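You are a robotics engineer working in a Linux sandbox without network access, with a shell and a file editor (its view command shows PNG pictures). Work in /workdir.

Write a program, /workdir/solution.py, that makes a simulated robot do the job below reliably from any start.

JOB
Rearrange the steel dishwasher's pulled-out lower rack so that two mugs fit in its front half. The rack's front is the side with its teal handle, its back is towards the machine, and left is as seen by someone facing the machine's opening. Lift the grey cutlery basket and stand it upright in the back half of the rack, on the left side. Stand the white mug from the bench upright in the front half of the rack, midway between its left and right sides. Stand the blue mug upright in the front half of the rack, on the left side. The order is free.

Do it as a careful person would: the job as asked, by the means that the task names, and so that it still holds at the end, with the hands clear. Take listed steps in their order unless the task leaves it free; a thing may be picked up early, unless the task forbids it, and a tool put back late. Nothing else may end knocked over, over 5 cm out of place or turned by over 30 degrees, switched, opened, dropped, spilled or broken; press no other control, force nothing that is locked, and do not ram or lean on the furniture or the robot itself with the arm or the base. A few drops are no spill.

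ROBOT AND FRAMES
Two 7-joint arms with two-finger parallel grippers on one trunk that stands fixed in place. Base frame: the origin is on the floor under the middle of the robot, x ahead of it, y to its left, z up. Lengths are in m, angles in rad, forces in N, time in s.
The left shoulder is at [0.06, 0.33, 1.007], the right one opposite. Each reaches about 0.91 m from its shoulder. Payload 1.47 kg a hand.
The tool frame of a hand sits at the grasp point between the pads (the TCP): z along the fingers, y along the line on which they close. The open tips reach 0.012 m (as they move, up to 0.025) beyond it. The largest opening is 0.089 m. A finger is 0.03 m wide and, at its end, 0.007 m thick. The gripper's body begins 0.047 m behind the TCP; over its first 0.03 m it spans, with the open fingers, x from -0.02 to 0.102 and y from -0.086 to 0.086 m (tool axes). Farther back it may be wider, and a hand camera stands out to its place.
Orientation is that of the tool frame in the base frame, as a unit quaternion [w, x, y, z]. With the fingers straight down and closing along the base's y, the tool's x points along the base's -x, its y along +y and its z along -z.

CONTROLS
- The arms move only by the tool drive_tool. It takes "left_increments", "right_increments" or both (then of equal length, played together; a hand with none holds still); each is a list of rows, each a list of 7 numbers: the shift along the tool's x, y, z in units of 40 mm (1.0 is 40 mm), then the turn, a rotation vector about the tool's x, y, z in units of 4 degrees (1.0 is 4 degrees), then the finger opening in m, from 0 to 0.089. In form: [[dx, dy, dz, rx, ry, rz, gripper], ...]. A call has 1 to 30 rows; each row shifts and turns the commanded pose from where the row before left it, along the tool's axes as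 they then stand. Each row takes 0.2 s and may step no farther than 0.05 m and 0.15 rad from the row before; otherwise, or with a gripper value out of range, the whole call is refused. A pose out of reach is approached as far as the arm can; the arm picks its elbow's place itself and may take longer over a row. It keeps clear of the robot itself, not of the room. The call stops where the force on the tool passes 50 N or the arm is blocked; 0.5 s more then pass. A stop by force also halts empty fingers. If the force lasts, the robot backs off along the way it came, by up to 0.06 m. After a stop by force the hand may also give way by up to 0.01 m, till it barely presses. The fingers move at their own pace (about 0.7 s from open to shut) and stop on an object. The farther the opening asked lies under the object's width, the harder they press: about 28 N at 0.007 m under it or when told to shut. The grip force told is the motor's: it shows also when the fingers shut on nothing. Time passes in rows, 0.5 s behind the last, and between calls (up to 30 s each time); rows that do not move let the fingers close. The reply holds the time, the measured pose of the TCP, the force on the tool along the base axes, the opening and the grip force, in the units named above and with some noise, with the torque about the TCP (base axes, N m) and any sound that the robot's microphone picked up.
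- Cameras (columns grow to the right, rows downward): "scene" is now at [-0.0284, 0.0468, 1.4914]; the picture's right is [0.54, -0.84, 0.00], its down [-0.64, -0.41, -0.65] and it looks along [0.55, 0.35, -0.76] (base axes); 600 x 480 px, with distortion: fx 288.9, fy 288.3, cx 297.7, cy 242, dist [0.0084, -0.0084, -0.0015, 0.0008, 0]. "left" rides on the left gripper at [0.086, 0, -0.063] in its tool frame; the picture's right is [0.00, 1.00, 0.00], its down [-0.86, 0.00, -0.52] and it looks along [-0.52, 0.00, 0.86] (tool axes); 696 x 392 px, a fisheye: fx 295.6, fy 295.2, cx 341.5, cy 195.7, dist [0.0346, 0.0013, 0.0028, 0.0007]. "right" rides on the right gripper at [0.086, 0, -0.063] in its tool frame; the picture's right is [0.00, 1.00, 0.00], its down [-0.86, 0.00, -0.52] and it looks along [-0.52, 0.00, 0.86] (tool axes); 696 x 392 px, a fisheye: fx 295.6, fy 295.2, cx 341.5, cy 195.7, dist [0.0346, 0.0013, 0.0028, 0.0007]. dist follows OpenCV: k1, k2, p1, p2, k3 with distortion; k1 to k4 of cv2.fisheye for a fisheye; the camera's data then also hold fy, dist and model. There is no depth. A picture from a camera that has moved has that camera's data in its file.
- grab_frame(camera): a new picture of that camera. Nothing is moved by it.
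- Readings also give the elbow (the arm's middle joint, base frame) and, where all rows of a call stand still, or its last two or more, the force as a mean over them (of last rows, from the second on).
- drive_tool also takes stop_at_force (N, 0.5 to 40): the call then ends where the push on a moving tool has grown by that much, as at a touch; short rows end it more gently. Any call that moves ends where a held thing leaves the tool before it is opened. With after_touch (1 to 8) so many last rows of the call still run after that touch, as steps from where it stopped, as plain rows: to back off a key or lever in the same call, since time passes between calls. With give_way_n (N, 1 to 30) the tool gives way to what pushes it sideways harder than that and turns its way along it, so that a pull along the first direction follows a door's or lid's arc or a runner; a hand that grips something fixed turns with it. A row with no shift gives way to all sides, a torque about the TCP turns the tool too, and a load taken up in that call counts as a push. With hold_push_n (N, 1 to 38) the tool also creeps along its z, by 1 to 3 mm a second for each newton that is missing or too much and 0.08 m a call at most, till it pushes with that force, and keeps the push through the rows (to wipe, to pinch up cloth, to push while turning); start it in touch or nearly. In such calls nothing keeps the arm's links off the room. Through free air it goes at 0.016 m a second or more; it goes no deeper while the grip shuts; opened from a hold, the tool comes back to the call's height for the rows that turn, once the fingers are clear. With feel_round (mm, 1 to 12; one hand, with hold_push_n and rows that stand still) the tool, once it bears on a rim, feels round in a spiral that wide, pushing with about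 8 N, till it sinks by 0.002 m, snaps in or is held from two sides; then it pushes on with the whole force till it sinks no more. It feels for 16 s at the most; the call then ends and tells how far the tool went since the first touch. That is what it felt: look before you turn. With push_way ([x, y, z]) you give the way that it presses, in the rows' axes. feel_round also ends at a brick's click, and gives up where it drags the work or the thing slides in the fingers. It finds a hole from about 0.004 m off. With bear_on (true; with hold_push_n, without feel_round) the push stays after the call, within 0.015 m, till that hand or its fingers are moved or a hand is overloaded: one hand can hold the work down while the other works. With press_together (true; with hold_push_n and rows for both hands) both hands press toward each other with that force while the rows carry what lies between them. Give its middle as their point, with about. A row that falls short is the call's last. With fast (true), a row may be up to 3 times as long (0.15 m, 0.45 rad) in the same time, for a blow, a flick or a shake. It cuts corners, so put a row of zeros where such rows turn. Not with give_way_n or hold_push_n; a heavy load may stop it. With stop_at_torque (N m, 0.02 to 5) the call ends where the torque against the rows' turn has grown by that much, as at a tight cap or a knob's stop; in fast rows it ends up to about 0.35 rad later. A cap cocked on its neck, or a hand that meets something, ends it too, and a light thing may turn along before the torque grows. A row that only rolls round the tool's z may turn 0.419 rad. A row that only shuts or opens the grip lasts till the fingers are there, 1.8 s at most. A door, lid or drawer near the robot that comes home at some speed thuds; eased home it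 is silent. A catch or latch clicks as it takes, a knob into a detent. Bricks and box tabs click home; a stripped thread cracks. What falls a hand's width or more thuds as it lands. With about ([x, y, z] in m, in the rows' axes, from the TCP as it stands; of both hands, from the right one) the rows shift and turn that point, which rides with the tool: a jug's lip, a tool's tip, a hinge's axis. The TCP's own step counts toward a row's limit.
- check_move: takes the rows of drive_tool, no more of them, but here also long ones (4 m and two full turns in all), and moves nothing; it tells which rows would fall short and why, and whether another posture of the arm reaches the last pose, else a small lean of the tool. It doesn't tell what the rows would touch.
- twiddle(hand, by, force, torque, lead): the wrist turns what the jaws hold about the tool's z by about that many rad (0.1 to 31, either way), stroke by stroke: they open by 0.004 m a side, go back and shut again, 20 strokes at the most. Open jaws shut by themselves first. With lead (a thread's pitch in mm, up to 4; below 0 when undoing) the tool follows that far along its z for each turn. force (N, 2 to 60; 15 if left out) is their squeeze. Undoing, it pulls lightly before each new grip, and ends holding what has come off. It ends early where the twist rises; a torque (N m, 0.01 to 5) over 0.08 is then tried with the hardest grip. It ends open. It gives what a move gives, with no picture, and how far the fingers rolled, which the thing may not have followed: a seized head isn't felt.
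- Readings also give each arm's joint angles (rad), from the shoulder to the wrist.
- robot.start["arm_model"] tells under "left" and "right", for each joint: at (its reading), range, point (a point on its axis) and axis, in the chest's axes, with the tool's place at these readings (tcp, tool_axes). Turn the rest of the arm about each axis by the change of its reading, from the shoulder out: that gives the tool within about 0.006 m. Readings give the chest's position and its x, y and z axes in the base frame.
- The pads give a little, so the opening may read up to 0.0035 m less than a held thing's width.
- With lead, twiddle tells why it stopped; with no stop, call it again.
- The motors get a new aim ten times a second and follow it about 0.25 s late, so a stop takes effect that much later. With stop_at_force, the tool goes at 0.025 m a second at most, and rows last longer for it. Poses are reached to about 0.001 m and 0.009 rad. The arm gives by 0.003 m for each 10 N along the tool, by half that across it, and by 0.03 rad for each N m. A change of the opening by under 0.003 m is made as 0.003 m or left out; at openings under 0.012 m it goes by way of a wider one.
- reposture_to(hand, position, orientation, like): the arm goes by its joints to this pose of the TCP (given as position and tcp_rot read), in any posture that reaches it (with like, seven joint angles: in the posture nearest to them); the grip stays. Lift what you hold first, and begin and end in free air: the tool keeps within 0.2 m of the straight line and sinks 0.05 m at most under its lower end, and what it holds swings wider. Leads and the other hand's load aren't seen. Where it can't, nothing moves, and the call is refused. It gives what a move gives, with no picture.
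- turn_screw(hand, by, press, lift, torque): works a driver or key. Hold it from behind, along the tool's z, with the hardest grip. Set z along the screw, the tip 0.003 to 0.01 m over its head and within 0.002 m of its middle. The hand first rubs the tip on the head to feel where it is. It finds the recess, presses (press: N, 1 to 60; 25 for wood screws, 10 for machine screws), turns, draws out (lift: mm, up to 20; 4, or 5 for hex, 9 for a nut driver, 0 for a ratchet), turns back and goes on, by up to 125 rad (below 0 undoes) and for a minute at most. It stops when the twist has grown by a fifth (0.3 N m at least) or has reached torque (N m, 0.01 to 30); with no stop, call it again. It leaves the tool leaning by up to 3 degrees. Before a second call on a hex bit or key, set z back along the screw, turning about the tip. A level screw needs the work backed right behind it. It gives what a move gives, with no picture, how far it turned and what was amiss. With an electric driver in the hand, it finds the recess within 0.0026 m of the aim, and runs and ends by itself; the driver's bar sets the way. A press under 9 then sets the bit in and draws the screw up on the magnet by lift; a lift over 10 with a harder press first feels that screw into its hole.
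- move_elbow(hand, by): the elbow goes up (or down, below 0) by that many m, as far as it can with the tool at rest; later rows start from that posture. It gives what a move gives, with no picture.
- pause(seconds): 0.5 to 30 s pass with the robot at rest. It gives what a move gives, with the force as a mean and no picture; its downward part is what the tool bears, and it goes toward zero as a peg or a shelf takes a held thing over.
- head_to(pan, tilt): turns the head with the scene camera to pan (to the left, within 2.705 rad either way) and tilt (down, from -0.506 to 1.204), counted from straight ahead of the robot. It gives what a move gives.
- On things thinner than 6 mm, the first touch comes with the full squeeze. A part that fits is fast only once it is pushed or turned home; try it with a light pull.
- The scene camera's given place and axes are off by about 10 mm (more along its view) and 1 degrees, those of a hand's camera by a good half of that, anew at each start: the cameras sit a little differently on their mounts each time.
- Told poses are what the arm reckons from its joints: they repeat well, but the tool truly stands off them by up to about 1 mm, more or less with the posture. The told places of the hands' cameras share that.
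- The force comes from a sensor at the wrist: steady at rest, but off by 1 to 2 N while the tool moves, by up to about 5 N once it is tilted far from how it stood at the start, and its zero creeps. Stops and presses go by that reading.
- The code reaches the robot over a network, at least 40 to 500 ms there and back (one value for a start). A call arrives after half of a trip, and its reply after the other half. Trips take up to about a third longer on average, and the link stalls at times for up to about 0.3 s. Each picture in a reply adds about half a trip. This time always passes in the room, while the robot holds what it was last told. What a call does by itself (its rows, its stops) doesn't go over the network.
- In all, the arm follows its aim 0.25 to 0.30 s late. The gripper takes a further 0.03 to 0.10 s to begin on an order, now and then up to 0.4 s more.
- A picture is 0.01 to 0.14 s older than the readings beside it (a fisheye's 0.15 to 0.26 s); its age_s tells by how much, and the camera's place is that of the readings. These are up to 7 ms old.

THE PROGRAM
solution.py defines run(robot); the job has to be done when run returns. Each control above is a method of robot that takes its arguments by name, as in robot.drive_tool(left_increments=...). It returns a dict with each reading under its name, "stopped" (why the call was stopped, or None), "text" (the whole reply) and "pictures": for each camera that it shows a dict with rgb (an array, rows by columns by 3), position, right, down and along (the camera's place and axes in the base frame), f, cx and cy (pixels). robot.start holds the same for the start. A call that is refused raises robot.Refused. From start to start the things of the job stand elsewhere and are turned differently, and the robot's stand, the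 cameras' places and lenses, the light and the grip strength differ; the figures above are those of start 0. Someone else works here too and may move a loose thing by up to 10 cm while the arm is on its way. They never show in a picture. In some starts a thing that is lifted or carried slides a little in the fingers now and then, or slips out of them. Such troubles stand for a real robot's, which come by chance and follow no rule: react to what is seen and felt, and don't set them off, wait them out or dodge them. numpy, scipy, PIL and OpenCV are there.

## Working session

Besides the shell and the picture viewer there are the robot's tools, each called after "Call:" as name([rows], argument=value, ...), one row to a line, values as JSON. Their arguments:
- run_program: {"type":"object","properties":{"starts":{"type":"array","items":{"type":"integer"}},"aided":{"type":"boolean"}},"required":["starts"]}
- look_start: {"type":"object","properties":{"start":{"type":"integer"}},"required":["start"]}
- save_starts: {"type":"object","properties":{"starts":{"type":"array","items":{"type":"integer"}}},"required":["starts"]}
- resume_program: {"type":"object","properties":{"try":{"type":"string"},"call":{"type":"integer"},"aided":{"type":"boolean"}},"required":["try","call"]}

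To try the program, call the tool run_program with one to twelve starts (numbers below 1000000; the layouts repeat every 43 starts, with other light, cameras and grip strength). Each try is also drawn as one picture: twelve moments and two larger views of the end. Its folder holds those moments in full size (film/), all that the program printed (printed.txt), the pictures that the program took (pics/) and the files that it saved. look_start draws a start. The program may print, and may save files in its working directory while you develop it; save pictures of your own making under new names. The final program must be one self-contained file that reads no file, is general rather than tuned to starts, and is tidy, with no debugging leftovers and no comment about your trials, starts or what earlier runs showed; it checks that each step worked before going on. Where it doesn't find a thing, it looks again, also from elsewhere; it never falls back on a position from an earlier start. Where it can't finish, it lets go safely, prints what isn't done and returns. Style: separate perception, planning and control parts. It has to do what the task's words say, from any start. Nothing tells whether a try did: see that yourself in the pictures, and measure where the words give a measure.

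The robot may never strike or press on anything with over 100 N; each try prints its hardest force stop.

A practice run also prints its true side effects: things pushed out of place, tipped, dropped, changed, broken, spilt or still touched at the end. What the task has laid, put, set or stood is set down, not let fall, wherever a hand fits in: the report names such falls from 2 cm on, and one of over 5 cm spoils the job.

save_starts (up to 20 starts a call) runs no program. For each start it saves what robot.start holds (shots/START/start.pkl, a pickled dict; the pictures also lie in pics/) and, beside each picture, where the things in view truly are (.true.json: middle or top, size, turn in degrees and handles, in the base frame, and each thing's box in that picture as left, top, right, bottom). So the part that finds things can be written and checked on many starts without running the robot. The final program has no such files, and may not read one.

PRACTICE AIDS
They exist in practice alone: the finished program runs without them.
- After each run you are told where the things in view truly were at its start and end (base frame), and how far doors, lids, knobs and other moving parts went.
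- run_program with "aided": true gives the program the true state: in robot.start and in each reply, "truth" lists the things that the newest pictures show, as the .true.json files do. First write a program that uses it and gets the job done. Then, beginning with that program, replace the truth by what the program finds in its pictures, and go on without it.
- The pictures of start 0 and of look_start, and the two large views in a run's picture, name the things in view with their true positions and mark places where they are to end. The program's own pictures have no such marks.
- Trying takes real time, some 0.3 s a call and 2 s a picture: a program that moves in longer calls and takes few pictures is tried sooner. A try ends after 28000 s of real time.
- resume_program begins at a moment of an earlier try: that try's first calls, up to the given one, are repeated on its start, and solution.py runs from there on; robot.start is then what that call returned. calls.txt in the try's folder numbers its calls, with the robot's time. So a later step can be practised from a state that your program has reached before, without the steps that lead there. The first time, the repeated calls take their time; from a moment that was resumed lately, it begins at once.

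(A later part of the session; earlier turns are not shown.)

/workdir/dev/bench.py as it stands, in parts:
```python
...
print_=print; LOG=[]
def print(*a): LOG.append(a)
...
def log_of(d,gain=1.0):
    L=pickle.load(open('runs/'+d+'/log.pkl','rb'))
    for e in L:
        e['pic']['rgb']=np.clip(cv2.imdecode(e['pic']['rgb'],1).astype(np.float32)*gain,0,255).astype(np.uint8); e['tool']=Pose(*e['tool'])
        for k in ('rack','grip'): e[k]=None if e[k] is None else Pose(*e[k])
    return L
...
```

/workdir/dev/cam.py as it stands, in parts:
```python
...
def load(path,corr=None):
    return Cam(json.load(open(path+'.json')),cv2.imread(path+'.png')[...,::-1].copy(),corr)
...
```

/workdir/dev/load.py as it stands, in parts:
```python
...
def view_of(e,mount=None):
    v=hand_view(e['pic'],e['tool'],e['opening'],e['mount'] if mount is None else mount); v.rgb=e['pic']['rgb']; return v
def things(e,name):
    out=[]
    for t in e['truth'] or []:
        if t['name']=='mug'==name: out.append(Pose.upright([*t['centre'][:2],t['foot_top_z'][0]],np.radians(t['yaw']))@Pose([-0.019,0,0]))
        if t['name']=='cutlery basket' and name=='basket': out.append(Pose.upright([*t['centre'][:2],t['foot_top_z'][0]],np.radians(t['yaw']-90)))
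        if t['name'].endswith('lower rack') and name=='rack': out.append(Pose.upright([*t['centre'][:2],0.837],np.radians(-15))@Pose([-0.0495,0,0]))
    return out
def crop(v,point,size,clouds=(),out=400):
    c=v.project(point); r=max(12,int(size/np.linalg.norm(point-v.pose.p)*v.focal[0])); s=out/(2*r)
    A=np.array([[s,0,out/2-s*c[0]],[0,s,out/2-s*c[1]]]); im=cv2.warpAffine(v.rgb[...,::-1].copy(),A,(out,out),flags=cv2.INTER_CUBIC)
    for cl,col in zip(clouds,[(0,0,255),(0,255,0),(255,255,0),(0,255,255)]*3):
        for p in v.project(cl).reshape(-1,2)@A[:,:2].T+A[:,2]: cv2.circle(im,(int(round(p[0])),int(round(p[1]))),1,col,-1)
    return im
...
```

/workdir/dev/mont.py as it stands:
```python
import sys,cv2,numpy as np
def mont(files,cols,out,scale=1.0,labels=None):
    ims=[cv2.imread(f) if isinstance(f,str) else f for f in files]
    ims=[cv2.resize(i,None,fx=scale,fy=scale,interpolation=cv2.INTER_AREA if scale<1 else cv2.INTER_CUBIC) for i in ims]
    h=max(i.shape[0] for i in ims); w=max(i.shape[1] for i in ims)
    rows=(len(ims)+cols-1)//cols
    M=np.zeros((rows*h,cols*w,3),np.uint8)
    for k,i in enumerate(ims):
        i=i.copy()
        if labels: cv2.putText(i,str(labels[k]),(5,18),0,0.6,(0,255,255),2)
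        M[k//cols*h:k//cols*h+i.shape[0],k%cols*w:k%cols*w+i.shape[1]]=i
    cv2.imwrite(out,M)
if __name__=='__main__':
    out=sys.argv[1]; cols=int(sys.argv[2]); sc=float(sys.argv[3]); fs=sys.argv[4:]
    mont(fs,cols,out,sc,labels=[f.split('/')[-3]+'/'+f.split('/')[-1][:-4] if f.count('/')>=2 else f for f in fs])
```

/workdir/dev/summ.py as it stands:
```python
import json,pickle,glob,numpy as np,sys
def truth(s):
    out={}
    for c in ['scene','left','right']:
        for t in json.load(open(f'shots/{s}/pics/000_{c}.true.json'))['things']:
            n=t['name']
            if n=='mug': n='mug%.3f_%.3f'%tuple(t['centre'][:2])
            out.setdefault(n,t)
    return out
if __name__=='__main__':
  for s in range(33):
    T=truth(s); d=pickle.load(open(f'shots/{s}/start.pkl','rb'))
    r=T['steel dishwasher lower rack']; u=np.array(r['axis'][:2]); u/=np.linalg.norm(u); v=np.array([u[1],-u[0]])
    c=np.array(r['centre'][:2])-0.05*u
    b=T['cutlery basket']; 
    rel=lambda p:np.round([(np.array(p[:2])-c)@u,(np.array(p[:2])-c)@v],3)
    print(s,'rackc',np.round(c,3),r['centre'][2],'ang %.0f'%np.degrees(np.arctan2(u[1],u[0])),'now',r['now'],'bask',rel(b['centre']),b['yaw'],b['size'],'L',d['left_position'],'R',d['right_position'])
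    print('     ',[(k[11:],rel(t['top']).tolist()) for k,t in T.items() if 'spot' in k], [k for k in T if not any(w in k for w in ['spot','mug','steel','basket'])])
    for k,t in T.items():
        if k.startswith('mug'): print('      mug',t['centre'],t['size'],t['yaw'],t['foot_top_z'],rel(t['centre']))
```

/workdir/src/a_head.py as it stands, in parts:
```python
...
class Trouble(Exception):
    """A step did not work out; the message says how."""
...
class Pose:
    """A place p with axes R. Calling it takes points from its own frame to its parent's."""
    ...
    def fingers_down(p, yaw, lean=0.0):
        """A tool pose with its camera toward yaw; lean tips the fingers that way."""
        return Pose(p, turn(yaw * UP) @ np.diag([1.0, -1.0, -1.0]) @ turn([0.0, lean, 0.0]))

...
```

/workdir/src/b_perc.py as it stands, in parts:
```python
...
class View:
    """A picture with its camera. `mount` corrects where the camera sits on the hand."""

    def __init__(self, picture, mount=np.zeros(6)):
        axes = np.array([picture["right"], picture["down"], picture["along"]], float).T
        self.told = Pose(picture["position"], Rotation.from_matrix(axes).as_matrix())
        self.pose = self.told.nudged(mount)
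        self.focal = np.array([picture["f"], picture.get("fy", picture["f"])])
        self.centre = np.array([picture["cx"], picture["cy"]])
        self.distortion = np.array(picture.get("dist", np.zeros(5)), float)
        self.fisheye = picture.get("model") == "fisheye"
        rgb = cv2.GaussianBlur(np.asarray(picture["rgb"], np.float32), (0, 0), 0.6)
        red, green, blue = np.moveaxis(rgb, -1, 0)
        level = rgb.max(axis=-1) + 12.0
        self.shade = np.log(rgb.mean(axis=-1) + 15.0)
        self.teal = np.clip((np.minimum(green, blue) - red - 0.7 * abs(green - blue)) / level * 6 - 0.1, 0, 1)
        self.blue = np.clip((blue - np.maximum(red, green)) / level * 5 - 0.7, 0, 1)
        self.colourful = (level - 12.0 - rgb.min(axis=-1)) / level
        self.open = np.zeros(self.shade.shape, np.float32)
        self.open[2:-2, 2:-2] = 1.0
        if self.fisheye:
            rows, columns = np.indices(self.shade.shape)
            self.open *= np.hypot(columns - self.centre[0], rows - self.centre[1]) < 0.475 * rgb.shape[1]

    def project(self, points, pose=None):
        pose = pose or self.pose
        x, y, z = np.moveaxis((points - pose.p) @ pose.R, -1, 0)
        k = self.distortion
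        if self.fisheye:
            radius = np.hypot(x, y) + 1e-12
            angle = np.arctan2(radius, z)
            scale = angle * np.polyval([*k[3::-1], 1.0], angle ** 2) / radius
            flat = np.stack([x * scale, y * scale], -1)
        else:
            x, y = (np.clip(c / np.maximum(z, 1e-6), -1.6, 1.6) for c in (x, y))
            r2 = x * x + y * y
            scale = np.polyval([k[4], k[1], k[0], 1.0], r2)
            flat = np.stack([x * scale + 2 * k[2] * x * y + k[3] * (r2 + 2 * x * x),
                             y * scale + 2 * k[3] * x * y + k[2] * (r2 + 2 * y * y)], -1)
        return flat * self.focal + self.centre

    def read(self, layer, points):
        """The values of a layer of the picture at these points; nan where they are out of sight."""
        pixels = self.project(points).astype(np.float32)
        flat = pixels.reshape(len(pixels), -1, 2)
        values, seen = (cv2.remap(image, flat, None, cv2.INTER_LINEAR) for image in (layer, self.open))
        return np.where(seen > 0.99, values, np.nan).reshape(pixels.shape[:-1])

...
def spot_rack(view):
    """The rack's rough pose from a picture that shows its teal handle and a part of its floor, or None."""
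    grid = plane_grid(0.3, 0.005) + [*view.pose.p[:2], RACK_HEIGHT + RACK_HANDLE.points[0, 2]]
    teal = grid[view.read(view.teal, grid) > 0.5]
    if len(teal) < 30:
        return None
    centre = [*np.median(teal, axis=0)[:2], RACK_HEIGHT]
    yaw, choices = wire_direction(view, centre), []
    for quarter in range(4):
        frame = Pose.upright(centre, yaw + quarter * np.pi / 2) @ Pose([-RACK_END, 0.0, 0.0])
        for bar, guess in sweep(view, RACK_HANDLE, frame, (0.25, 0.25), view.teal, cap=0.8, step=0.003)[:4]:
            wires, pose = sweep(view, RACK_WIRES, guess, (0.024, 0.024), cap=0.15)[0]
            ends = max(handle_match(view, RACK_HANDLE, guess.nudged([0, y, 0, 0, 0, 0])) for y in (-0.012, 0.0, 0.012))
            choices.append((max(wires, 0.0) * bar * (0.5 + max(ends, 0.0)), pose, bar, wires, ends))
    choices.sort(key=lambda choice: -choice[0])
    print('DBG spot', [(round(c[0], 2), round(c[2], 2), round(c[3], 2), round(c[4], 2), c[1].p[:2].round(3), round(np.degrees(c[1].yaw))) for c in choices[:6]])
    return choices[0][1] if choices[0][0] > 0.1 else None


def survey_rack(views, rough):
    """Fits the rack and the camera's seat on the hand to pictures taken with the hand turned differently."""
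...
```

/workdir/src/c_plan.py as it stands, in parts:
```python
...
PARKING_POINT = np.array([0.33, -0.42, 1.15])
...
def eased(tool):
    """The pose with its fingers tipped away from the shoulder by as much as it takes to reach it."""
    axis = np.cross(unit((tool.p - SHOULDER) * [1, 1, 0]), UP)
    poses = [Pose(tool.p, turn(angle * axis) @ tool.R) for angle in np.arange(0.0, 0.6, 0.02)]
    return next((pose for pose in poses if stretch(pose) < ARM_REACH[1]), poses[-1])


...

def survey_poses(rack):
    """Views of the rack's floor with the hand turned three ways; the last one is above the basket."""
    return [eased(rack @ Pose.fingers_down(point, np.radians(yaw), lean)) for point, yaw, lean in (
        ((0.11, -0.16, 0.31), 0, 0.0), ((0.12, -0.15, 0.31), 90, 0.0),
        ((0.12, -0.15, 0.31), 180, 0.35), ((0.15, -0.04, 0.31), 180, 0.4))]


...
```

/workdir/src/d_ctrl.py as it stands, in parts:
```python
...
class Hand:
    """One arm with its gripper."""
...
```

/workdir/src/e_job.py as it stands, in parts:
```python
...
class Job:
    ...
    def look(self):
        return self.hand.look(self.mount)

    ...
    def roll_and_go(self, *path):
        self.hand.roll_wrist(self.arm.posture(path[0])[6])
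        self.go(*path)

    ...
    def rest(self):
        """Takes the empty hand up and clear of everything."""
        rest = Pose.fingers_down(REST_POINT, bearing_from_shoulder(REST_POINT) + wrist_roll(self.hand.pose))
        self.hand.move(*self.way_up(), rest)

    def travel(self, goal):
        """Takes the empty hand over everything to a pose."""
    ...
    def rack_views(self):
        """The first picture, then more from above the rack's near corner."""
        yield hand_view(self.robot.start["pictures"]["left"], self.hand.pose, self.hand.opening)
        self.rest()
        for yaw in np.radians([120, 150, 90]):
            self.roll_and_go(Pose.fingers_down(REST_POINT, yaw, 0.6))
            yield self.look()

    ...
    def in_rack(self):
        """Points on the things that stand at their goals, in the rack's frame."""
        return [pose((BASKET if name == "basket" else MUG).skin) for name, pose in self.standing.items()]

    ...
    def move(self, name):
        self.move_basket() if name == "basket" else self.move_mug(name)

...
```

```bash
cd /workdir && cat src/e_job.py; cat dev/aid.py; cat dev/e20.py; cat dev/bench.py
```

```text
# ======================================================================================
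# The job
# ======================================================================================

@dataclass
class Kind:
    """How a kind of thing is seen and held."""
    lines: Lines
    skin: np.ndarray
    approach_opening: float
    release_opening: float
    held_widths: tuple
    hover: float


BASKET = Kind(BASKET_BARS, np.vstack([BASKET_BODY_SKIN, BASKET_HANDLE_SKIN]), 0.06, 0.06, (0.013, 0.025), 0.05)
MUG = Kind(MUG_RIM, MUG_SKIN, PINCH_OPENING, RELEASE_OPENING, (0.003, 0.012), 0.07)
STEPS = {"basket": "the cutlery basket does not stand at the back left of the rack",
         "white": "the white mug does not stand at the front middle of the rack",
         "blue": "the blue mug does not stand at the front left of the rack"}
TRIES = 6


class Job:
    def __init__(self, robot):
        self.robot = robot
        self.hand = Hand(robot, "left")
        self.arm = ArmModel(robot.start)
        self.mount = np.zeros(6)
        self.rack = None
        self.standing = {}    # what is known to stand at its goal, with its pose in the rack's frame
        self.refused = []     # pinches at which the fingers met something
        self.held = None      # the kind of thing in the fingers
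        self.grip = None      # the tool in the held thing's frame
        self.origin = None    # where the held thing stood

    # ---- moving about

    def look(self):
        return self.hand.look(self.mount)

    def go(self, *path):
        """Goes straight through free air from posture to posture, which keeps the elbow where it belongs."""
        self.hand.swing_elbow(self.arm.posture(self.hand.pose))
        for goal in path:
            for pose, joints in self.arm.stations(self.hand.pose, goal):
                self.hand.reposture(pose, joints)

    def roll_and_go(self, *path):
        self.hand.roll_wrist(self.arm.posture(path[0])[6])
        self.go(*path)

    def way_up(self):
        """Straight up to a free height, then out from under the machine's top."""
        way = [self.hand.pose, self.hand.pose.shifted(max(0.0, RACK_HEIGHT + TRAVEL_Z - self.hand.pose.p[2]) * UP)]
        if self.rack is not None:
            inside = CLEAR_OF_MACHINE_X - self.rack.inverse()(self.hand.pose.p)[0]
            way.append(way[-1].shifted(max(0.0, inside) * self.rack.R[:, 0]))
        return [eased(pose) for before, pose in zip(way, way[1:]) if distance(before, pose) > 0.005]

    def rise(self):
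        self.go(*self.way_up())

    def withdraw(self, height):
        """Exactly straight up from among the things."""
        self.hand.move(eased(self.hand.pose.shifted(height * UP)), step=0.025)

    def rest(self):
        """Takes the empty hand up and clear of everything."""
        rest = Pose.fingers_down(REST_POINT, bearing_from_shoulder(REST_POINT) + wrist_roll(self.hand.pose))
        self.hand.move(*self.way_up(), rest)

    def travel(self, goal):
        """Takes the empty hand over everything to a pose."""
        start, path = self.hand.pose, [goal]
        if np.linalg.norm((goal.p - start.p)[:2]) > 0.08 or min(start.p[2], goal.p[2]) < RACK_HEIGHT + 0.2:
            self.rise()
            if goal.p[2] < RACK_HEIGHT + TRAVEL_Z - 0.005:
                path.insert(0, eased(goal.shifted((RACK_HEIGHT + TRAVEL_Z - goal.p[2]) * UP)))
        self.roll_and_go(*path)

    def look_down_from(self, point):
        self.travel(view_from_above(point, self.rack, self.hand.pose))
        return self.look()

    # ---- the rack

    def rack_views(self):
        """The first picture, then more from above the rack's near corner."""
        yield hand_view(self.robot.start["pictures"]["left"], self.hand.pose, self.hand.opening)
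        self.rest()
        for yaw in np.radians([120, 150, 90]):
            self.roll_and_go(Pose.fingers_down(REST_POINT, yaw, 0.6))
            yield self.look()

    def find_rack(self):
        other_hand = Hand(self.robot, "right")
        other_hand.move(Pose(PARKING_POINT, other_hand.pose.R))
        for view in self.rack_views():
            self.rack = spot_rack(view, [View(self.robot.start["pictures"]["scene"])])
            if self.rack is not None:
                self.rest()
                views = []
                for pose in survey_poses(self.rack):
                    self.travel(pose)
                    views.append(self.look())
                fit = survey_rack(views, self.rack)
                if fit.support > 0.42:
                    self.rack, self.mount = fit.pose, fit.mount
                    return
        raise Trouble("the rack was not found")

    def in_rack(self):
        """Points on the things that stand at their goals, in the rack's frame."""
        return [pose((BASKET if name == "basket" else MUG).skin) for name, pose in self.standing.items()]

    # ---- taking and putting

    def confirm(self, kind, pose):
        fit = align([self.look()], kind.lines, pose, (0.005, 0.005, 0.002, 0.0, 0.0, 0.03 * (kind is BASKET)))
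        print('DBG confirm', round(fit.support, 2), round(fit.coverage, 2), (pose.inverse() @ fit.pose).p.round(4))
        if fit.support < 0.5 or distance(fit.pose, pose) > 0.007:
            raise Trouble("it is no longer where it was seen")
        return Pose([*fit.pose.p[:2], pose.p[2]], fit.pose.R)

    def take(self, kind, pose, grip):
        """Comes down on a thing and grips it, looking before each step whether it is still there."""
        self.hand.set_opening(kind.approach_opening)
        self.travel(eased((pose @ grip).shifted(kind.hover * UP)))
        pose = self.confirm(kind, pose)
        try:
            if self.hand.feel((pose @ grip).shifted(0.7 * kind.hover * UP), pose @ grip):
                self.refused.append(pose @ grip)
                raise Trouble("the fingers met something on their way down")
            pose = self.confirm(kind, pose)
            self.hand.set_opening(0.0)
            if not kind.held_widths[0] < self.hand.opening < kind.held_widths[1]:
                raise Trouble("the fingers did not close on it")
        except Trouble:
            self.hand.set_opening(kind.approach_opening)
            self.withdraw(kind.hover)
            raise
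        self.held, self.grip, self.origin = kind, pose.inverse() @ self.hand.pose, pose
        self.hand.trail = []

    def held_pose(self):
        return self.hand.pose @ self.grip.inverse()

    def still_holding(self):
        return self.held is not None and self.hand.opening > self.held.held_widths[0]

    def review_hold(self):
        """Sees anew how the thing sits in the fingers; returns the view of what lies round it."""
        view = self.look()
        if not self.still_holding():
            raise Trouble("it slipped out of the fingers")
        pose = track_held(view, self.held.lines, self.held_pose(), self.hand.pose)
        if pose is not None:
            self.grip = pose.inverse() @ self.hand.pose
        return view.without(self.held_pose()(self.held.skin))

    def tool_for(self, pose, shift=(0.0, 0.0, 0.0)):
        """The tool's pose that brings the held thing to this pose in the rack's frame."""
        return self.rack @ pose.shifted(shift) @ self.grip

    def carry(self, route):
        """Carries the held thing through these poses in the rack's frame, making up for what it has slid."""
        for pose in route:
            self.review_hold()
            self.go(drawn_in(self.tool_for(pose)))

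    def let_go(self):
        kind, self.held = self.held, None
        self.hand.set_opening(kind.release_opening)
        self.withdraw(kind.hover)

    def lower(self, goal, height):
        """Lowers the held thing from this height above the goal (in the rack's frame) and lets go once it stands."""
        for forward in (0.0, -0.004, 0.004):
            self.rack = track_rack(self.review_hold(), self.rack)
            touched = self.hand.feel(*(self.tool_for(goal, [forward, 0.0, z]) for z in (height, -0.012)))
            self.rack = track_rack(self.review_hold(), self.rack)
            pose = self.rack.inverse() @ self.held_pose()
            print('DBG lowered', touched, (pose.p - goal.p).round(4), np.degrees(pose.tilt).round(1))
            if touched and pose.tilt < 0.08 and (abs(pose.p - goal.p) < [0.008, 0.012, 0.01]).all():
                self.let_go()
                return
            self.withdraw(max(0.0, goal.p[2] + height - pose.p[2]))
        raise Trouble("it would not stand at its place")

    def take_back(self):
        """Stands the held thing where it came from."""
        if self.hand.trail:
            self.withdraw(max(0.0, self.hand.trail[-1][0].p[2] - self.hand.pose.p[2]))
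            self.hand.retrace()
        self.lower(self.rack.inverse() @ self.origin, BASKET_CARRY_Z if self.held is BASKET else MUG.hover)

    def free_hand(self):
        """After a trouble: sets down what is still held, where it came from if that can be done."""
        try:
            if self.still_holding():
                self.take_back()
        except Trouble as trouble:
            print(f"taking it back: {trouble}")
            if self.still_holding():
                self.hand.feel(self.hand.pose.shifted(-0.3 * UP))
        if self.held:
            self.let_go()

    # ---- the basket

    def locate_basket(self):
        """It is sought over either pair of tine rows, and else on the tips of the tines."""
        regions = [(Pose([x, 0.0, 0.0]), (SLOT_PLAY, 0.2)) for x in reversed(BASKET_SEATS_X.values())]
        regions.append((Pose(TINE_HEIGHT * UP), (0.16, 0.2)))
        for x, y in ((0.13, -0.04), (0.11, -0.15), (0.13, 0.05), (0.05, -0.08)):
            self.travel(eased(self.rack @ Pose.fingers_down((x, y, 0.32), np.pi, 0.35)))
            view = self.look()
            for centre, half in regions:
                basket = find_basket(view, self.rack @ centre, half, np.radians([0, -4, 4]))
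                if basket is not None:
                    return basket
        raise Trouble("it was not found")

    def move_basket(self):
        self.take(BASKET, *basket_grip(self.locate_basket(), self.rack))
        lift, carry = basket_route(self.rack.inverse() @ self.held_pose())
        self.hand.move(*map(self.tool_for, lift), step=0.02)
        self.carry(carry)
        self.lower(BASKET_GOAL, 0.082)

    def check_basket(self):
        self.travel(eased(self.rack @ Pose.fingers_down((0.04, BASKET_GOAL.p[1], 0.3), np.pi, 0.6)))
        basket = find_basket(self.look(), self.rack @ BASKET_GOAL, (SLOT_PLAY, 0.07))
        if basket is not None:
            pose = self.rack.inverse() @ basket
            if pose.tilt < 0.1 and (abs(pose.p - BASKET_GOAL.p) < [0.02, 0.04, 0.012]).all():
                return pose
        return None

    # ---- the mugs

    def inspect_mug(self, colour, rough):
        """Looks at a mug from straight above; returns its pose (None if it is not there) and whether it has this colour."""
        view = self.look_down_from([*rough.p[:2], max(rough.p[2] + 0.39, RACK_HEIGHT + 0.27)])
        rims = find_rims(view, rough, (0.02, 0.02))
        return turn_to_handle(view, rims[0].pose, colour) if rims else (None, False)

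    def locate_mug(self, colour):
        bench = self.rack @ Pose([0.25, -0.5, BENCH_Z])
        for place in ((0.28, -0.54), (0.28, -0.42), (0.3, -0.7), (0.18, -0.5)):
            view = self.look_down_from(self.rack([*place, 0.37]))
            for rim in find_rims(view, bench, (0.3, 0.34)):
                blue = blueness(view, rim.pose)
                if np.isnan(blue) or (blue > 0.35) == (colour == "blue"):
                    mug, has_colour = self.inspect_mug(colour, rim.pose)
                    if has_colour:
                        return mug
        raise Trouble("it was not found")

    def shift_mug(self, mug, plan):
        """Moves a mug a little on the bench, to where the fingers have room for the right pinch."""
        if plan is None:
            raise Trouble("there is no room for the fingers")
        print('DBG aside', plan.goal.p - self.rack.inverse()(mug.p), np.degrees(plan.goal.yaw - mug.yaw + self.rack.yaw), plan.score)
        self.take(MUG, mug, plan.grip)
        self.hand.move(self.hand.pose.shifted(0.015 * UP), self.tool_for(plan.goal, 0.015 * UP), step=0.015)
        self.lower(plan.goal, 0.012)

    def move_mug(self, colour):
        mug = self.locate_mug(colour)
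        view = self.look().without(mug(MUG_BODY_SKIN), mug(MUG_HANDLE_SKIN))
        neighbours = [self.rack.inverse()(cloud) for cloud in find_neighbours(view, mug)]
        planner = MugPlanner(colour, self.rack, self.in_rack() + neighbours, self.refused, clutter_gauge(view, self.rack))
        plan = planner.direct(self.rack.inverse() @ mug)
        if plan is None:
            self.shift_mug(mug, planner.aside(self.rack.inverse() @ mug))
            return
        self.take(MUG, mug, plan.grip)
        self.withdraw(MUG.hover)
        self.go(*mug_lift(self.hand.pose, self.held_pose()))
        route = mug_route(plan.goal)
        self.hand.roll_wrist(self.arm.posture(self.tool_for(route[0]))[6])
        self.carry(route)
        self.rack = track_rack(self.review_hold(), self.rack)
        self.hand.move(self.tool_for(plan.goal, [-0.008, 0.0, 0.1]), step=0.03)
        self.lower(plan.goal, 0.085)

    def check_mug(self, colour):
        mug, _ = self.inspect_mug(colour, self.rack @ Pose(MUG_GOALS[colour]))
        return None if mug is None else self.rack.inverse() @ mug

    # ---- all of it

    def move(self, name):
        self.move_basket() if name == "basket" else self.move_mug(name)

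    def check(self, name):
        self.standing.pop(name, None)
        pose = self.check_basket() if name == "basket" else self.check_mug(name)
        if pose is not None:
            self.standing[name] = pose

    def attempt(self, name):
        """One try at a step and a look at what came of it; after a trouble the hand is freed."""
        for part in (self.move, self.check):
            try:
                part(name)
            except Trouble as trouble:
                print(f"{name}: {trouble}")
                self.free_hand()

    def do(self):
        """The basket comes first, since it stands where the mugs are to go."""
        self.find_rack()
        tries = dict.fromkeys(STEPS, TRIES)
        while True:
            waiting = [name for name in STEPS if name not in self.standing]
            name = next((name for name in (["basket"] if "basket" in waiting else waiting) if tries[name]), None)
            if name is None:
                return
            tries[name] -= 1
            self.attempt(name)
            if len(self.standing) == len(STEPS):
                for other in STEPS.keys() - {name}:
                    self.check(other)


def run(robot):
    job = Job(robot)
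    for part in (job.do, job.free_hand, job.rest):
        try:
            part()
        except Trouble as trouble:
            print(f"stopped: {trouble}")
    for name, complaint in STEPS.items():
        if name not in job.standing:
            print(f"Not done: {complaint}.")

# ---- development layer
import pickle as _pk
np.set_printoptions(suppress=True, precision=4, linewidth=200)
_LOG = []; _JOB = []; _LAST = [{}]
def _true_things(reading):
    out = []
    for t in reading.get('truth', []) or []:
        if t['name'] == 'mug': out.append(('mug', Pose.upright([*t['centre'][:2], t['foot_top_z'][0]], np.radians(t['yaw'])) @ Pose([-0.019, 0, 0]), t))
        if t['name'] == 'cutlery basket': out.append(('basket', Pose.upright([*t['centre'][:2], t['foot_top_z'][0]], np.radians(t['yaw'])), t))
        if t['name'].endswith('lower rack'): out.append(('rack', Pose.upright([*t['centre'][:2], 0.837], np.radians(-15)) @ Pose([-0.0495, 0, 0]), t))
    return out
def _err(tag, kind, pose):
    if pose is None: print('ERR', tag, kind, None); return
    c = [(distance(p, pose), p, t) for k, p, t in _true_things(_LAST[0]) if k == kind]
    if c:
        _, p, t = min(c, key=lambda x: x[0])
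        print('ERR', tag, kind, (1000 * (pose.p - p.p)).round(1), 'yaw', round(np.degrees(wrap(pose.yaw - p.yaw)), 1), 'tilt', round(np.degrees(pose.tilt), 1), t.get('tilt'))
_init = Job.__init__
def _i(self, robot): _init(self, robot); _JOB.append(self)
Job.__init__ = _i
_look = Hand.look
def _l(self, mount=np.zeros(6)):
    import sys
    v = _look(self, mount); f = sys._getframe(1); names = []
    while f and len(names) < 4: names.append(f.f_code.co_name); f = f.f_back
    j = _JOB[0]; r = {**self.reading, **_LAST[0]}; pk = lambda p: None if p is None else (p.p, p.R)
    tag = '<'.join(n for n in names if n not in ('look', 'look_down_from') and not n.startswith('_'))
    _LOG.append(dict(tag=tag, t=r['time_s'], pic={k: x for k, x in r['pictures'][self.side].items()}, tool=pk(self.pose), opening=self.opening, mount=mount, rack=pk(j.rack), grip=pk(j.grip), truth=r.get('truth')))
    print('LOOK', len(_LOG) - 1, tag, r['time_s'], 'q', r['left_joint angles'], 'w', self.opening)
    return v
Hand.look = _l
_drv = Hand._call
def _d(self, rows, **o):
    try: return _drv(self, rows, **o)
    finally:
        if self.reading['stopped'] and 'as was asked' not in self.reading['stopped']:
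            print('STOP', self.reading['time_s'], self.reading['stopped'], (_JOB[0].rack.inverse() @ self.pose).p if _JOB[0].rack else None, self.reading['left_joint angles'])
Hand._call = _d
def _wrap(name, after):
    f = getattr(Job, name)
    def g(self, *a, **k):
        r = f(self, *a, **k); after(self, r, *a); return r
    setattr(Job, name, g)
_wrap('find_rack', lambda s, r: (_err('survey', 'rack', s.rack), print('mount', s.mount)))
_wrap('locate_basket', lambda s, r: _err('locate', 'basket', r))
_wrap('inspect_mug', lambda s, r, *a: _err('inspect', 'mug', r[0]))
_wrap('confirm', lambda s, r, k, p: _err('confirm', 'mug' if k is MUG else 'basket', r))
_wrap('review_hold', lambda s, r: (_err('held', 'mug' if s.held is MUG else 'basket', s.held_pose()), print('GRIP', s.grip.p, np.degrees(s.grip.tilt).round(1))))
_run = run
import builtins as _b
_LINES = []
def print(*a):
    line = ' '.join(map(str, a)).replace('np.float64', '').replace('np.float32', '')
    _LINES.append(line)
    if not line.startswith(('DBG', 'LOOK', 'ERR', 'GRIP', 'mount')) or line.startswith(('DBG lowered', 'DBG aside')): _b.print(line)
def run(robot):
    class R:
        def __getattr__(s, n): return getattr(robot, n)
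        def grab_frame(s, **k): _LAST[0] = robot.grab_frame(**k); return _LAST[0]
    try: _run(R())
    finally:
        for e in _LOG: e['pic']['rgb'] = cv2.imencode('.png', np.asarray(e['pic']['rgb']))[1]
        _pk.dump(_LOG, open('log.pkl', 'wb')); open('all.txt', 'w').write('\n'.join(_LINES) + '\n')
def _run(robot):
    job = Job(robot)
    other = Hand(robot, "right"); other.move(Pose(PARKING_POINT, other.pose.R))
    job.rest()
    for p, yaw, lean in (((0.52, 0.55, 1.2), 0, 0.3), ((0.45, 0.65, 1.2), 30, 0.35)):
        job.roll_and_go(eased(Pose.fingers_down(p, np.radians(yaw), lean))); job.look()
exec(open('dev/load.py').read())
from multiprocessing import Pool
print_=print; LOG=[]
def print(*a): LOG.append(a)
def runs(*pats):
    seen={}
    for d in sorted(sum((glob.glob('runs/'+p+'*') for p in pats),[])):
        if os.path.exists(d+'/log.pkl'): seen[int(d.split('start')[1])]=d[5:]
    return seen
def exposed(e,mean_to,L):
    if mean_to is None: return e
    s=int(e['start']); g=mean_to/np.asarray(pickle.load(open(f'shots/{s}/start.pkl','rb'))['pictures']['left']['rgb'])[60:330,150:550].mean()
    e=dict(e); e['pic']=dict(e['pic']); e['pic']['rgb']=np.clip(e['pic']['rgb'].astype(np.float32)*g,0,255).astype(np.uint8); return e
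def log_of(d,gain=1.0):
    L=pickle.load(open('runs/'+d+'/log.pkl','rb'))
    for e in L:
        e['pic']['rgb']=np.clip(cv2.imdecode(e['pic']['rgb'],1).astype(np.float32)*gain,0,255).astype(np.uint8); e['tool']=Pose(*e['tool'])
        for k in ('rack','grip'): e[k]=None if e[k] is None else Pose(*e[k])
    return L
def show(x): print_(str(x).replace('np.float64','').replace('np.float32','').replace('array','').replace('np.True_','T').replace('np.False_','F'))
```

```bash
cd /workdir && cat dev/load.py; ls dev runs | head -150; python3 - <<'E'
import json,glob,numpy as np
out=[]
for s in range(0,33):
    for f in glob.glob(f'shots/{s}/pics/*scene*.true.json')+glob.glob(f'shots/{s}/*scene*.true.json'):
        j=json.load(open(f))
        th=j if isinstance(j,list) else j.get('things',j)
        for t in th:
            if t['name'].endswith('lower rack'): out.append((s,t['centre']))
        break
for o in out: print(o)
E
```

```text
import sys,json,pickle,glob,time,cv2,numpy as np
sys.path.insert(0,'dev')
np.set_printoptions(suppress=True,precision=4,linewidth=160)
import os
src=''.join(open(f).read() for f in sorted(glob.glob('src/*.py')))
exec(compile(src,'all_src','exec'))
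from summ import truth
def tool_of(d,side='left'):
    w,x,y,z=d[side+'_tcp_rot']; return Pose(d[side+'_position'],Rotation.from_quat([x,y,z,w]).as_matrix())
def true_rack(s):
    r=truth(s%43)['steel dishwasher lower rack']; return Pose.upright([*r['centre'][:2],0.837],np.radians(-15))@Pose([-0.0495,0,0])
def pic(path):
    d=json.load(open(path+'.json')); d['rgb']=cv2.imread(path+'.png')[...,::-1].copy(); return d
CAMR=np.array([[0,1,0],[-0.8552,0,-0.5184],[-0.5184,0,0.8552]]).T
def hv(path,opening,mount=np.zeros(6)):
    d=pic(path); v=View(d); tool=v.told@Pose([0.0863,0,-0.0633],CAMR).inverse()
    h=hand_view(d,tool,opening,mount); h.rgb=d['rgb']; h.tool=tool; return h
def draw(v,clouds,scale=1.0):
    im=v.rgb[...,::-1].copy(); im[v.open<0.5]=im[v.open<0.5]//2+np.array([60,0,60],np.uint8)
    im=cv2.resize(im,None,fx=scale,fy=scale,interpolation=cv2.INTER_CUBIC)
    for c,col in zip(clouds,[(0,0,255),(0,255,0),(255,255,0),(0,255,255)]*3):
        for p in v.project(c).reshape(-1,2): cv2.circle(im,(int((p[0]+.5)*scale),int((p[1]+.5)*scale)),1,col,-1)
    return im
def load_log(run):
    L=pickle.load(open(glob.glob(f'runs/{run:03d}_*')[0]+'/log.pkl','rb'))
    for e in L:
        e['pic']['rgb']=cv2.imdecode(e['pic']['rgb'],1); e['tool']=Pose(*e['tool'])
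        for k in ('rack','grip'): e[k]=None if e[k] is None else Pose(*e[k])
    return L
def view_of(e,mount=None):
    v=hand_view(e['pic'],e['tool'],e['opening'],e['mount'] if mount is None else mount); v.rgb=e['pic']['rgb']; return v
def things(e,name):
    out=[]
    for t in e['truth'] or []:
        if t['name']=='mug'==name: out.append(Pose.upright([*t['centre'][:2],t['foot_top_z'][0]],np.radians(t['yaw']))@Pose([-0.019,0,0]))
        if t['name']=='cutlery basket' and name=='basket': out.append(Pose.upright([*t['centre'][:2],t['foot_top_z'][0]],np.radians(t['yaw']-90)))
        if t['name'].endswith('lower rack') and name=='rack': out.append(Pose.upright([*t['centre'][:2],0.837],np.radians(-15))@Pose([-0.0495,0,0]))
    return out
def crop(v,point,size,clouds=(),out=400):
    c=v.project(point); r=max(12,int(size/np.linalg.norm(point-v.pose.p)*v.focal[0])); s=out/(2*r)
    A=np.array([[s,0,out/2-s*c[0]],[0,s,out/2-s*c[1]]]); im=cv2.warpAffine(v.rgb[...,::-1].copy(),A,(out,out),flags=cv2.INTER_CUBIC)
    for cl,col in zip(clouds,[(0,0,255),(0,255,0),(255,255,0),(0,255,255)]*3):
        for p in v.project(cl).reshape(-1,2)@A[:,:2].T+A[:,2]: cv2.circle(im,(int(round(p[0])),int(round(p[1]))),1,col,-1)
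    return im
from mont import mont
def load_dir(d):
    L=pickle.load(open(glob.glob('runs/'+d+'*')[0]+'/log.pkl','rb'))
    for e in L:
        e['pic']['rgb']=cv2.imdecode(e['pic']['rgb'],1); e['tool']=Pose(*e['tool'])
        for k in ('rack','grip'): e[k]=None if e[k] is None else Pose(*e[k])
    return L
def start_of(s): return pickle.load(open(f'shots/{s%43}/start.pkl','rb'))
dev:
aid.py
base.py
bench.py
cam.py
corr0.npy
e1.py
e2.py
e20.py
e3.py
e4.py
e5.py
e6.py
e7.py
e8.py
fake.py
kin.py
load.py
marg.py
mont.py
room.py
summ.py
t1.py
t10.py
t11.py
t12.py
t13.py
t14.py
t15.py
t16.py
t17.py
t18.py
t19.py
t2.py
t20.py
t21.py
t22.py
t23.py
t24.py
t3.py
t4.py
t5.py
t6.py
t7.py
t8.py
t9.py
x1.npy

runs:
002_start1
004_start0
005_start2
006_start1
007_start1
008_start1
009_start1
010_start1
011_start1
012_start31
013_start30
014_start1
015_start1
015_start2
016_start2
017_start0
017_start2
017_start3
018_start17
018_start24
018_start30
018_start31
018_start7
018_start8
019_start10
019_start11
019_start12
019_start13
019_start4
019_start5
019_start6
019_start9
020_start10
020_start11
020_start14
020_start15
020_start16
020_start18
020_start19
020_start4
025_start114
025_start18
025_start30
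025_start31
025_start53
025_start66
025_start67
025_start88
(0, [0.407, 0.79, 0.88])
(1, [0.358, 0.74, 0.88])
(2, [0.357, 0.74, 0.88])
(3, [0.358, 0.79, 0.88])
(4, [0.358, 0.74, 0.88])
(5, [0.357, 0.74, 0.88])
(6, [0.358, 0.74, 0.88])
(7, [0.358, 0.84, 0.88])
(8, [0.307, 0.79, 0.88])
(9, [0.357, 0.74, 0.88])
(10, [0.407, 0.79, 0.88])
(11, [0.357, 0.74, 0.88])
(12, [0.358, 0.79, 0.88])
(13, [0.358, 0.74, 0.88])
(14, [0.308, 0.79, 0.88])
(15, [0.358, 0.74, 0.88])
(16, [0.358, 0.74, 0.88])
(17, [0.408, 0.79, 0.88])
(18, [0.357, 0.74, 0.88])
(19, [0.208, 0.79, 0.88])
(20, [0.357, 0.74, 0.88])
(21, [0.358, 0.79, 0.88])
(22, [0.407, 0.79, 0.88])
(23, [0.358, 0.74, 0.88])
(24, [0.358, 0.84, 0.88])
(25, [0.358, 0.74, 0.88])
(26, [0.358, 0.74, 0.88])
(27, [0.358, 0.74, 0.88])
(28, [0.357, 0.74, 0.88])
(29, [0.358, 0.74, 0.88])
(30, [0.408, 0.74, 0.88])
(31, [0.207, 0.79, 0.88])
(32, [0.408, 0.79, 0.88])
```

```bash
cd /workdir && python3 - <<'E'
import re
p='src/e_job.py'; s=open(p).read()
a=s.index('    def rack_views(self):'); b=s.index('    def in_rack(self):')
s=s[:a]+'''    def survey(self, rough):
        views = []
        for pose in survey_poses(rough):
            self.travel(pose)
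            views.append(self.look())
        return survey_rack(views, rough)

    def find_rack(self):
        """Spots the rack from high up, then measures it from close by."""
        other_hand = Hand(self.robot, "right")
        other_hand.move(Pose(PARKING_POINT, other_hand.pose.R))
        self.rest()
        for lookout in LOOKOUTS:
            self.rack = None
            self.roll_and_go(lookout)
            self.rack = spot_rack(self.look())
            if self.rack is not None:
                fit = self.survey(self.rack)
                if fit.support > 0.42:
                    self.rack, self.mount = fit.pose, fit.mount
                    return
                self.rest()
        raise Trouble("the rack was not found")

'''+s[b:]
open(p,'w').write(s)

p='src/c_plan.py'; s=open(p).read()
s=s.replace('''def survey_poses(rack):''','''LOOKOUTS = [eased(Pose.fingers_down(point, np.radians(yaw), lean)) for point, yaw, lean in (
    ((0.52, 0.55, 1.2), 0, 0.3), ((0.45, 0.65, 1.2), 30, 0.35),
    ((0.47, 0.6, 1.2), 75, 0.35), ((0.55, 0.4, 1.2), 20, 0.3))]


def survey_poses(rack):''')
open(p,'w').write(s)

p='src/b_perc.py'; s=open(p).read()
s=s.replace('''        self.distortion = np.array(picture.get("dist", np.zeros(5)), float)
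        self.fisheye = picture.get("model") == "fisheye"
''','''        self.distortion = np.array(picture["dist"], float)
''')
s=s.replace('''        if self.fisheye:
            rows, columns = np.indices(self.shade.shape)
            self.open *= np.hypot(columns - self.centre[0], rows - self.centre[1]) < 0.475 * rgb.shape[1]
''','''        rows, columns = np.indices(self.shade.shape)
        self.open *= np.hypot(columns - self.centre[0], rows - self.centre[1]) < 0.475 * rgb.shape[1]
''')
a=s.index('        k = self.distortion\n'); b=s.index('    def read(self')
s=s[:a]+'''        radius = np.hypot(x, y) + 1e-12
        angle = np.arctan2(radius, z)
        scale = angle * np.polyval([*self.distortion[3::-1], 1.0], angle ** 2) / radius
        return np.stack([x * scale, y * scale], -1) * self.focal + self.centre

'''+s[b:]
s=s.replace('"""A picture with its camera. `mount` corrects where the camera sits on the hand."""','"""A picture of a hand\'s fisheye camera. `mount` corrects where the camera sits on the hand."""')
s=s.replace('choices[0][0] > 0.1 else','choices[0][0] > 0.14 else')
open(p,'w').write(s)
E
python3 - <<'E'
import pickle,numpy as np
for s in (0,18,53,64,100):
    d=pickle.load(open(f'/workdir/shots/{s}/start.pkl','rb'))['pictures']['left']
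    print(s,{k:v for k,v in d.items() if k!='rgb'}, np.asarray(d['rgb']).shape)
E
cat dev/marg.py; cat dev/fake.py | head -80; cat fk.sh
```

```text
0 {'position': array([0.0998, 0.71  , 1.19  ]), 'right': array([8.0e-04, 1.0e+00, 1.1e-03]), 'down': array([ 0.8552, -0.0013,  0.5184]), 'along': array([ 5.184e-01,  6.000e-04, -8.552e-01]), 'f': 295.6, 'cx': 341.5, 'cy': 195.7, 'fy': 295.2, 'dist': array([0.0346, 0.0013, 0.0028, 0.0007]), 'model': 'fisheye', 'age_s': 0.222} (392, 696, 3)
18 {'position': array([0.2296, 0.4839, 1.2289]), 'right': array([-0.002 ,  1.    , -0.0024]), 'down': array([0.8566, 0.003 , 0.5161]), 'along': array([ 0.5161, -0.001 , -0.8566]), 'f': 295.6, 'cx': 341.5, 'cy': 195.7, 'fy': 295.2, 'dist': array([0.0346, 0.0013, 0.0028, 0.0007]), 'model': 'fisheye', 'age_s': 0.243} (392, 696, 3)
53 {'position': array([0.1011, 0.7095, 1.1393]), 'right': array([-0.0043,  1.    ,  0.0011]), 'down': array([0.856 , 0.0032, 0.517 ]), 'along': array([ 0.517 ,  0.0032, -0.856 ]), 'f': 295.6, 'cx': 341.5, 'cy': 195.7, 'fy': 295.2, 'dist': array([0.0346, 0.0013, 0.0028, 0.0007]), 'model': 'fisheye', 'age_s': 0.224} (392, 696, 3)
64 {'position': array([0.3091, 0.5284, 1.2337]), 'right': array([ 0.0013,  1.    , -0.0019]), 'down': array([ 8.550e-01, -1.000e-04,  5.185e-01]), 'along': array([ 0.5185, -0.0022, -0.855 ]), 'f': 295.6, 'cx': 341.5, 'cy': 195.7, 'fy': 295.2, 'dist': array([0.0346, 0.0013, 0.0028, 0.0007]), 'model': 'fisheye', 'age_s': 0.217} (392, 696, 3)
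100 {'position': array([0.1   , 0.71  , 1.1604]), 'right': array([ 1.5e-03,  1.0e+00, -1.0e-04]), 'down': array([ 0.8571, -0.0012,  0.5153]), 'along': array([ 5.153e-01, -8.000e-04, -8.570e-01]), 'f': 295.6, 'cx': 341.5, 'cy': 195.7, 'fy': 295.2, 'dist': array([0.0346, 0.0013, 0.0028, 0.0007]), 'model': 'fisheye', 'age_s': 0.207} (392, 696, 3)
import re,sys,glob,numpy as np
num=lambda s:[float(x) for x in re.findall(r'-?\d+\.?\d*(?:e-?\d+)?|nan',s)]
for d in sorted(sum((glob.glob('runs/'+a+'*') for a in sys.argv[1:]),[])):
    try: T=open(d+'/all.txt').read().split('\n')
    except FileNotFoundError: continue
    g=lambda p:[num(l[len(p):]) for l in T if l.startswith(p)]
    o=[d[5:]]
    o.append('spot %s'%[x[0] for x in g('DBG spot')]); o.append('survey %s'%g('DBG survey')[-1][:2])
    if g('ERR survey rack'): o.append('rackerr %s'%g('ERR survey rack')[0][:2])
    b=g('DBG basket'); o.append('bask gap %.2f sup %.2f'%(min(x[0]-x[1] for x in b),min(x[4] for x in b)))
    c=g('DBG confirm'); o.append('conf %s'%sorted(x[0] for x in c)[:2])
    h=g('DBG held'); o.append('held %.2f'%min(max(x[:-1]) for x in h))
    r=[x for x in g('DBG rim') if x[4]>0.5 and x[5]>0.5 and x[3]>0.35*x[5]]; o.append('rim %.2f/%.2f'%(min(x[3]/x[5] for x in r),min(x[4] for x in r)))
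    o.append('hand %s'%sorted(num(l)[0] for l in T if l.startswith('DBG handle') and num(l)[0]>0.06)[:2])
    for k in ('ERR inspect mug','ERR held mug','ERR held basket'):
        e=[x[:3] for x in g(k) if len(x)>3]
        if e: o.append(k[4:]+' %s'%np.abs(e).max(0))
    G=g('GRIP'); J=[(np.array(b[:3])-a[:3]) for a,b in zip(G,G[1:])]; J=[j for j in J if np.linalg.norm(j)<0.02]
    o.append('gripjump %.1f tilt %.0f'%(1000*max(np.linalg.norm(j) for j in J),min([x[3] for x in G if x[2]<0.12] or [0])))
    print(' | '.join(o))
exec(open('dev/load.py').read())
exec(open('dev/room.py').read())
class Fake:
    class Refused(Exception): pass
    def __init__(s,n):
        s.start=pickle.load(open(f'shots/{n}/start.pkl','rb')); s.M=Arm2(s.start); s.q=np.array(s.start['left_joint angles']); s.rack=true_rack(n); s.w=0.089; s.log=[]; s.nrep=0
        s.cmd=s.M.chain(s.q)[0]; s.start['left_position']=s.cmd.p
    def reply(s,stopped=None):
        t=s.M.chain(s.q)[0]; x,y,z,w=Rotation.from_matrix(t.R).as_quat()
        return {**s.start,'left_position':t.p,'left_tcp_rot':[w,x,y,z],'left_joint angles':s.q,'left_gripper_width':s.w,'stopped':stopped}
    def note(s,qs):
        f=sys._getframe(2); names=[]
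        while f: names.append(f.f_code.co_name); f=f.f_back
        names=[n for n in names if n[0] not in '_<' and n not in('move','run','go')]
        balls=s.rack.inverse()(np.vstack([s.M.balls(q) for q in qs])); qs=np.array(qs); s.neck=min(getattr(s,'neck',1),min(np.linalg.norm(s.M.chain(q)[1][3][:2]) for q in qs))
        s.log.append((gap_to_boxes(balls,MACHINE_BOXES)-ARM_RADIUS,np.minimum(qs-s.M.limits[:,0],s.M.limits[:,1]-qs).min(),'<'.join(names[:4]),qs[-1].round(2)))
    def drive_tool(s,left_increments=None,right_increments=None,**k):
        if right_increments is not None: return {**s.start,'stopped':None,'right_position':PARKING_POINT}
        qs=[s.q]
        for r in left_increments:
            s.cmd=s.cmd.nudged(np.r_[np.array(r[:3])*0.04,np.radians(4*np.array(r[3:6]))])
            for _ in range(2): s.q=s.M.step(s.q,s.cmd)
            qs.append(s.q); s.w=max(r[6],0.0185 if s.job.hand.pose.p[2]>1.0 else 0.007) if r[6]==0 and s.w>0.02 else (s.w if r[6]==0 else r[6])
        s.note(qs[1:]); 
        return s.reply('as much as was asked' if k and s.job.held else None)
    def reposture_to(s,hand,position,orientation,like):
        w,x,y,z=orientation; P=Pose(position,Rotation.from_quat([x,y,z,w]).as_matrix()); like=np.array(like)
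        for _ in range(30): like=s.M.step(like,P)
        qs=np.linspace(s.q,like,9); s.note(qs[1:]); s.q=np.array(like); s.nrep+=1
        T=[s.M.chain(q)[0] for q in qs]; s.sink=max(getattr(s,'sink',0)*(s.nrep>9),min(T[0].p[2],T[-1].p[2])-min(t.p[2] for t in T)); s.miss=max(getattr(s,'miss',0),np.linalg.norm(T[-1].p-position))
        if s.job.held or not hasattr(s,'dev'): s.dev=max(getattr(s,'dev',0),max(np.linalg.norm(t.p-l) for t,l in zip(T,np.linspace(T[0].p,T[-1].p,9)))); s.tilt=max(getattr(s,'tilt',0),max(np.pi-t.tilt for t in T)-np.pi+T[0].tilt)
        s.cmd=s.M.chain(s.q)[0]; return s.reply()
class FV:
    def without(s,*a): return s
    def read(s,l,p): return np.zeros(len(p))
def simulate(n,mugs=None,verbose=False):
    F=Fake(n); T=truth(n); rack=F.rack
    ms=sorted([v for k,v in T.items() if k.startswith('mug')],key=lambda v:-v['centre'][1])
    things=dict(zip(('white','blue'),[Pose.upright([*v['centre'][:2],0.71],np.radians(v['yaw']))@Pose([-0.019,0,0]) for v in ms]))
    if mugs: things=mugs(things,rack)
    things['basket']=rack@Pose([0.1,0.028,0]); G=globals()
    class J(Job):
        def look(s): return FV()
        def confirm(s,kind,pose): return pose
        def review_hold(s): pass
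        def lower(s,goal,h):
            s.hand.feel(*(s.tool_for(goal,x*UP) for x in [h,0])); s.let_go(); things[s.now]=rack@goal
        def let_go(s): things[s.now]=s.held_pose(); Job.let_go(s)
        def move(s,name): s.now=name; Job.move(s,name)
        def check(s,name): s.now=name; Job.check(s,name)
    def Jinit(robot): F.job=J(robot); return F.job
    G['spot_rack']=lambda *a:rack; G['survey_rack']=lambda *a:Fit(rack,1,1,np.zeros(6)); G['find_basket']=lambda *a:things['basket']
    G['find_rims']=lambda v,f,h:[Fit(things[F.job.now],1,1,0)]*int(distance(f,things[F.job.now])<h[0]*1.4); G['blueness']=lambda *a:np.nan; G['turn_to_handle']=lambda v,m,c:(things[c],True); G['track_rack']=lambda v,r:r
    G['find_neighbours']=lambda v,m:[t(MUG_SKIN) for k,t in things.items() if k!='basket' and distance(t,m)>0.01]; G['clutter_gauge']=lambda *a:(lambda p:0.0)
    out=[]; G['print']=lambda *a:(out.append(' '.join(map(str,a))) if verbose or not str(a[0]).startswith('DBG') or 'aside' in a[0] else None)
    old=G['Job']; 
    try:
        code=run.__code__; import types
        types.FunctionType(code,{**G,'Job':Jinit})(F)
    except Trouble as t: out.append('TROUBLE '+str(t))
    del G['print']
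    start=F.M.room([np.array(F.start['left_joint angles'])],rack)
    worst=sorted(F.log[1:],key=lambda l:l[0])[:2]
    print(n,'start %.3f esc %.3f'%(start,F.log[0][0]),'rep',F.nrep,'dev %.3f tilt %.2f sink %.3f miss %.3f neck %.2f'%(F.dev,F.tilt,F.sink,F.miss,F.neck),'lim %.2f'%min(l[1] for l in F.log),[(round(float(w[0]),3),w[2]) for w in worst],out if not verbose else '')
    if verbose: print('\n'.join(out)); [print(round(l[0],3),round(l[1],2),l[2],l[3]) for l in F.log]
if __name__=='__main__':
    for n in (map(int,sys.argv[1:]) if sys.argv[1:] else range(33)): simulate(n,verbose=len(sys.argv)==2)
cd /workdir; (python3 dev/fake.py $(seq 0 15) > /tmp/a.txt &  python3 dev/fake.py $(seq 16 32) > /tmp/b.txt; wait); cat /tmp/a.txt /tmp/b.txt | sed "s/, *\"standing: \['basket', 'white', 'blue'\]\"//; s/\[\"standing: \['basket', 'white', 'blue'\]\"\]/ok/; s/<simulate//g; s/travel<look_down_from/look/g" | cut -c1-260
```

```bash
cd /workdir && cat > /tmp/v18.py <<'E'
exec(open('dev/bench.py').read())
L=log_of('020_start18')
for i,e in enumerate(L): print_(i,e['tag'])
ims=[]
for e in L:
    if e['tag'].startswith('inspect_mug'):
        v=view_of(e); m=min(things(e,'mug'),key=lambda m:np.linalg.norm((m.p-v.pose.p)[:2]))
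        ims.append(crop(v,m([0,0,0.09]),0.12,out=400))
print_(len(ims))
cv2.imwrite('v/a.png',np.vstack([np.hstack(ims[:3]),np.hstack(ims[-3:])]))
E
python3 /tmp/v18.py
```

```text
0 find_rack<g<do
1 find_rack<g<do
2 find_rack<g<do
3 find_rack<g<do
4 locate_basket<g<move_basket
5 confirm<g<take
6 confirm<g<take
7 review_hold<g<carry
8 review_hold<g<carry
9 review_hold<g<lower
10 review_hold<g<lower
11 check_basket<check<attempt
12 locate_mug<move_mug
13 inspect_mug<g
14 inspect_mug<g
15 locate_mug<move_mug
16 inspect_mug<g
17 locate_mug<move_mug
18 locate_mug<move_mug
19 inspect_mug<g
20 inspect_mug<g
21 locate_mug<move_mug
22 inspect_mug<g
23 inspect_mug<g
24 locate_mug<move_mug
25 inspect_mug<g
26 locate_mug<move_mug
27 locate_mug<move_mug
28 inspect_mug<g
29 inspect_mug<g
30 locate_mug<move_mug
31 inspect_mug<g
32 inspect_mug<g
33 locate_mug<move_mug
34 inspect_mug<g
35 locate_mug<move_mug
36 locate_mug<move_mug
37 inspect_mug<g
38 inspect_mug<g
39 locate_mug<move_mug
40 inspect_mug<g
41 inspect_mug<g
42 locate_mug<move_mug
43 inspect_mug<g
44 locate_mug<move_mug
45 locate_mug<move_mug
46 inspect_mug<g
47 inspect_mug<g
48 locate_mug<move_mug
49 inspect_mug<g
50 inspect_mug<g
51 locate_mug<move_mug
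52 inspect_mug<g
53 locate_mug<move_mug
54 locate_mug<move_mug
55 inspect_mug<g
56 inspect_mug<g
57 locate_mug<move_mug
58 inspect_mug<g
59 inspect_mug<g
60 locate_mug<move_mug
61 inspect_mug<g
62 locate_mug<move_mug
63 locate_mug<move_mug
64 inspect_mug<g
65 inspect_mug<g
66 locate_mug<move_mug
67 inspect_mug<g
68 move_mug<move<attempt
69 confirm<g<take
70 confirm<g<take
71 review_hold<g<carry
72 review_hold<g<carry
73 review_hold<g<move_mug
74 review_hold<g<lower
75 review_hold<g<lower
76 inspect_mug<g
32
```

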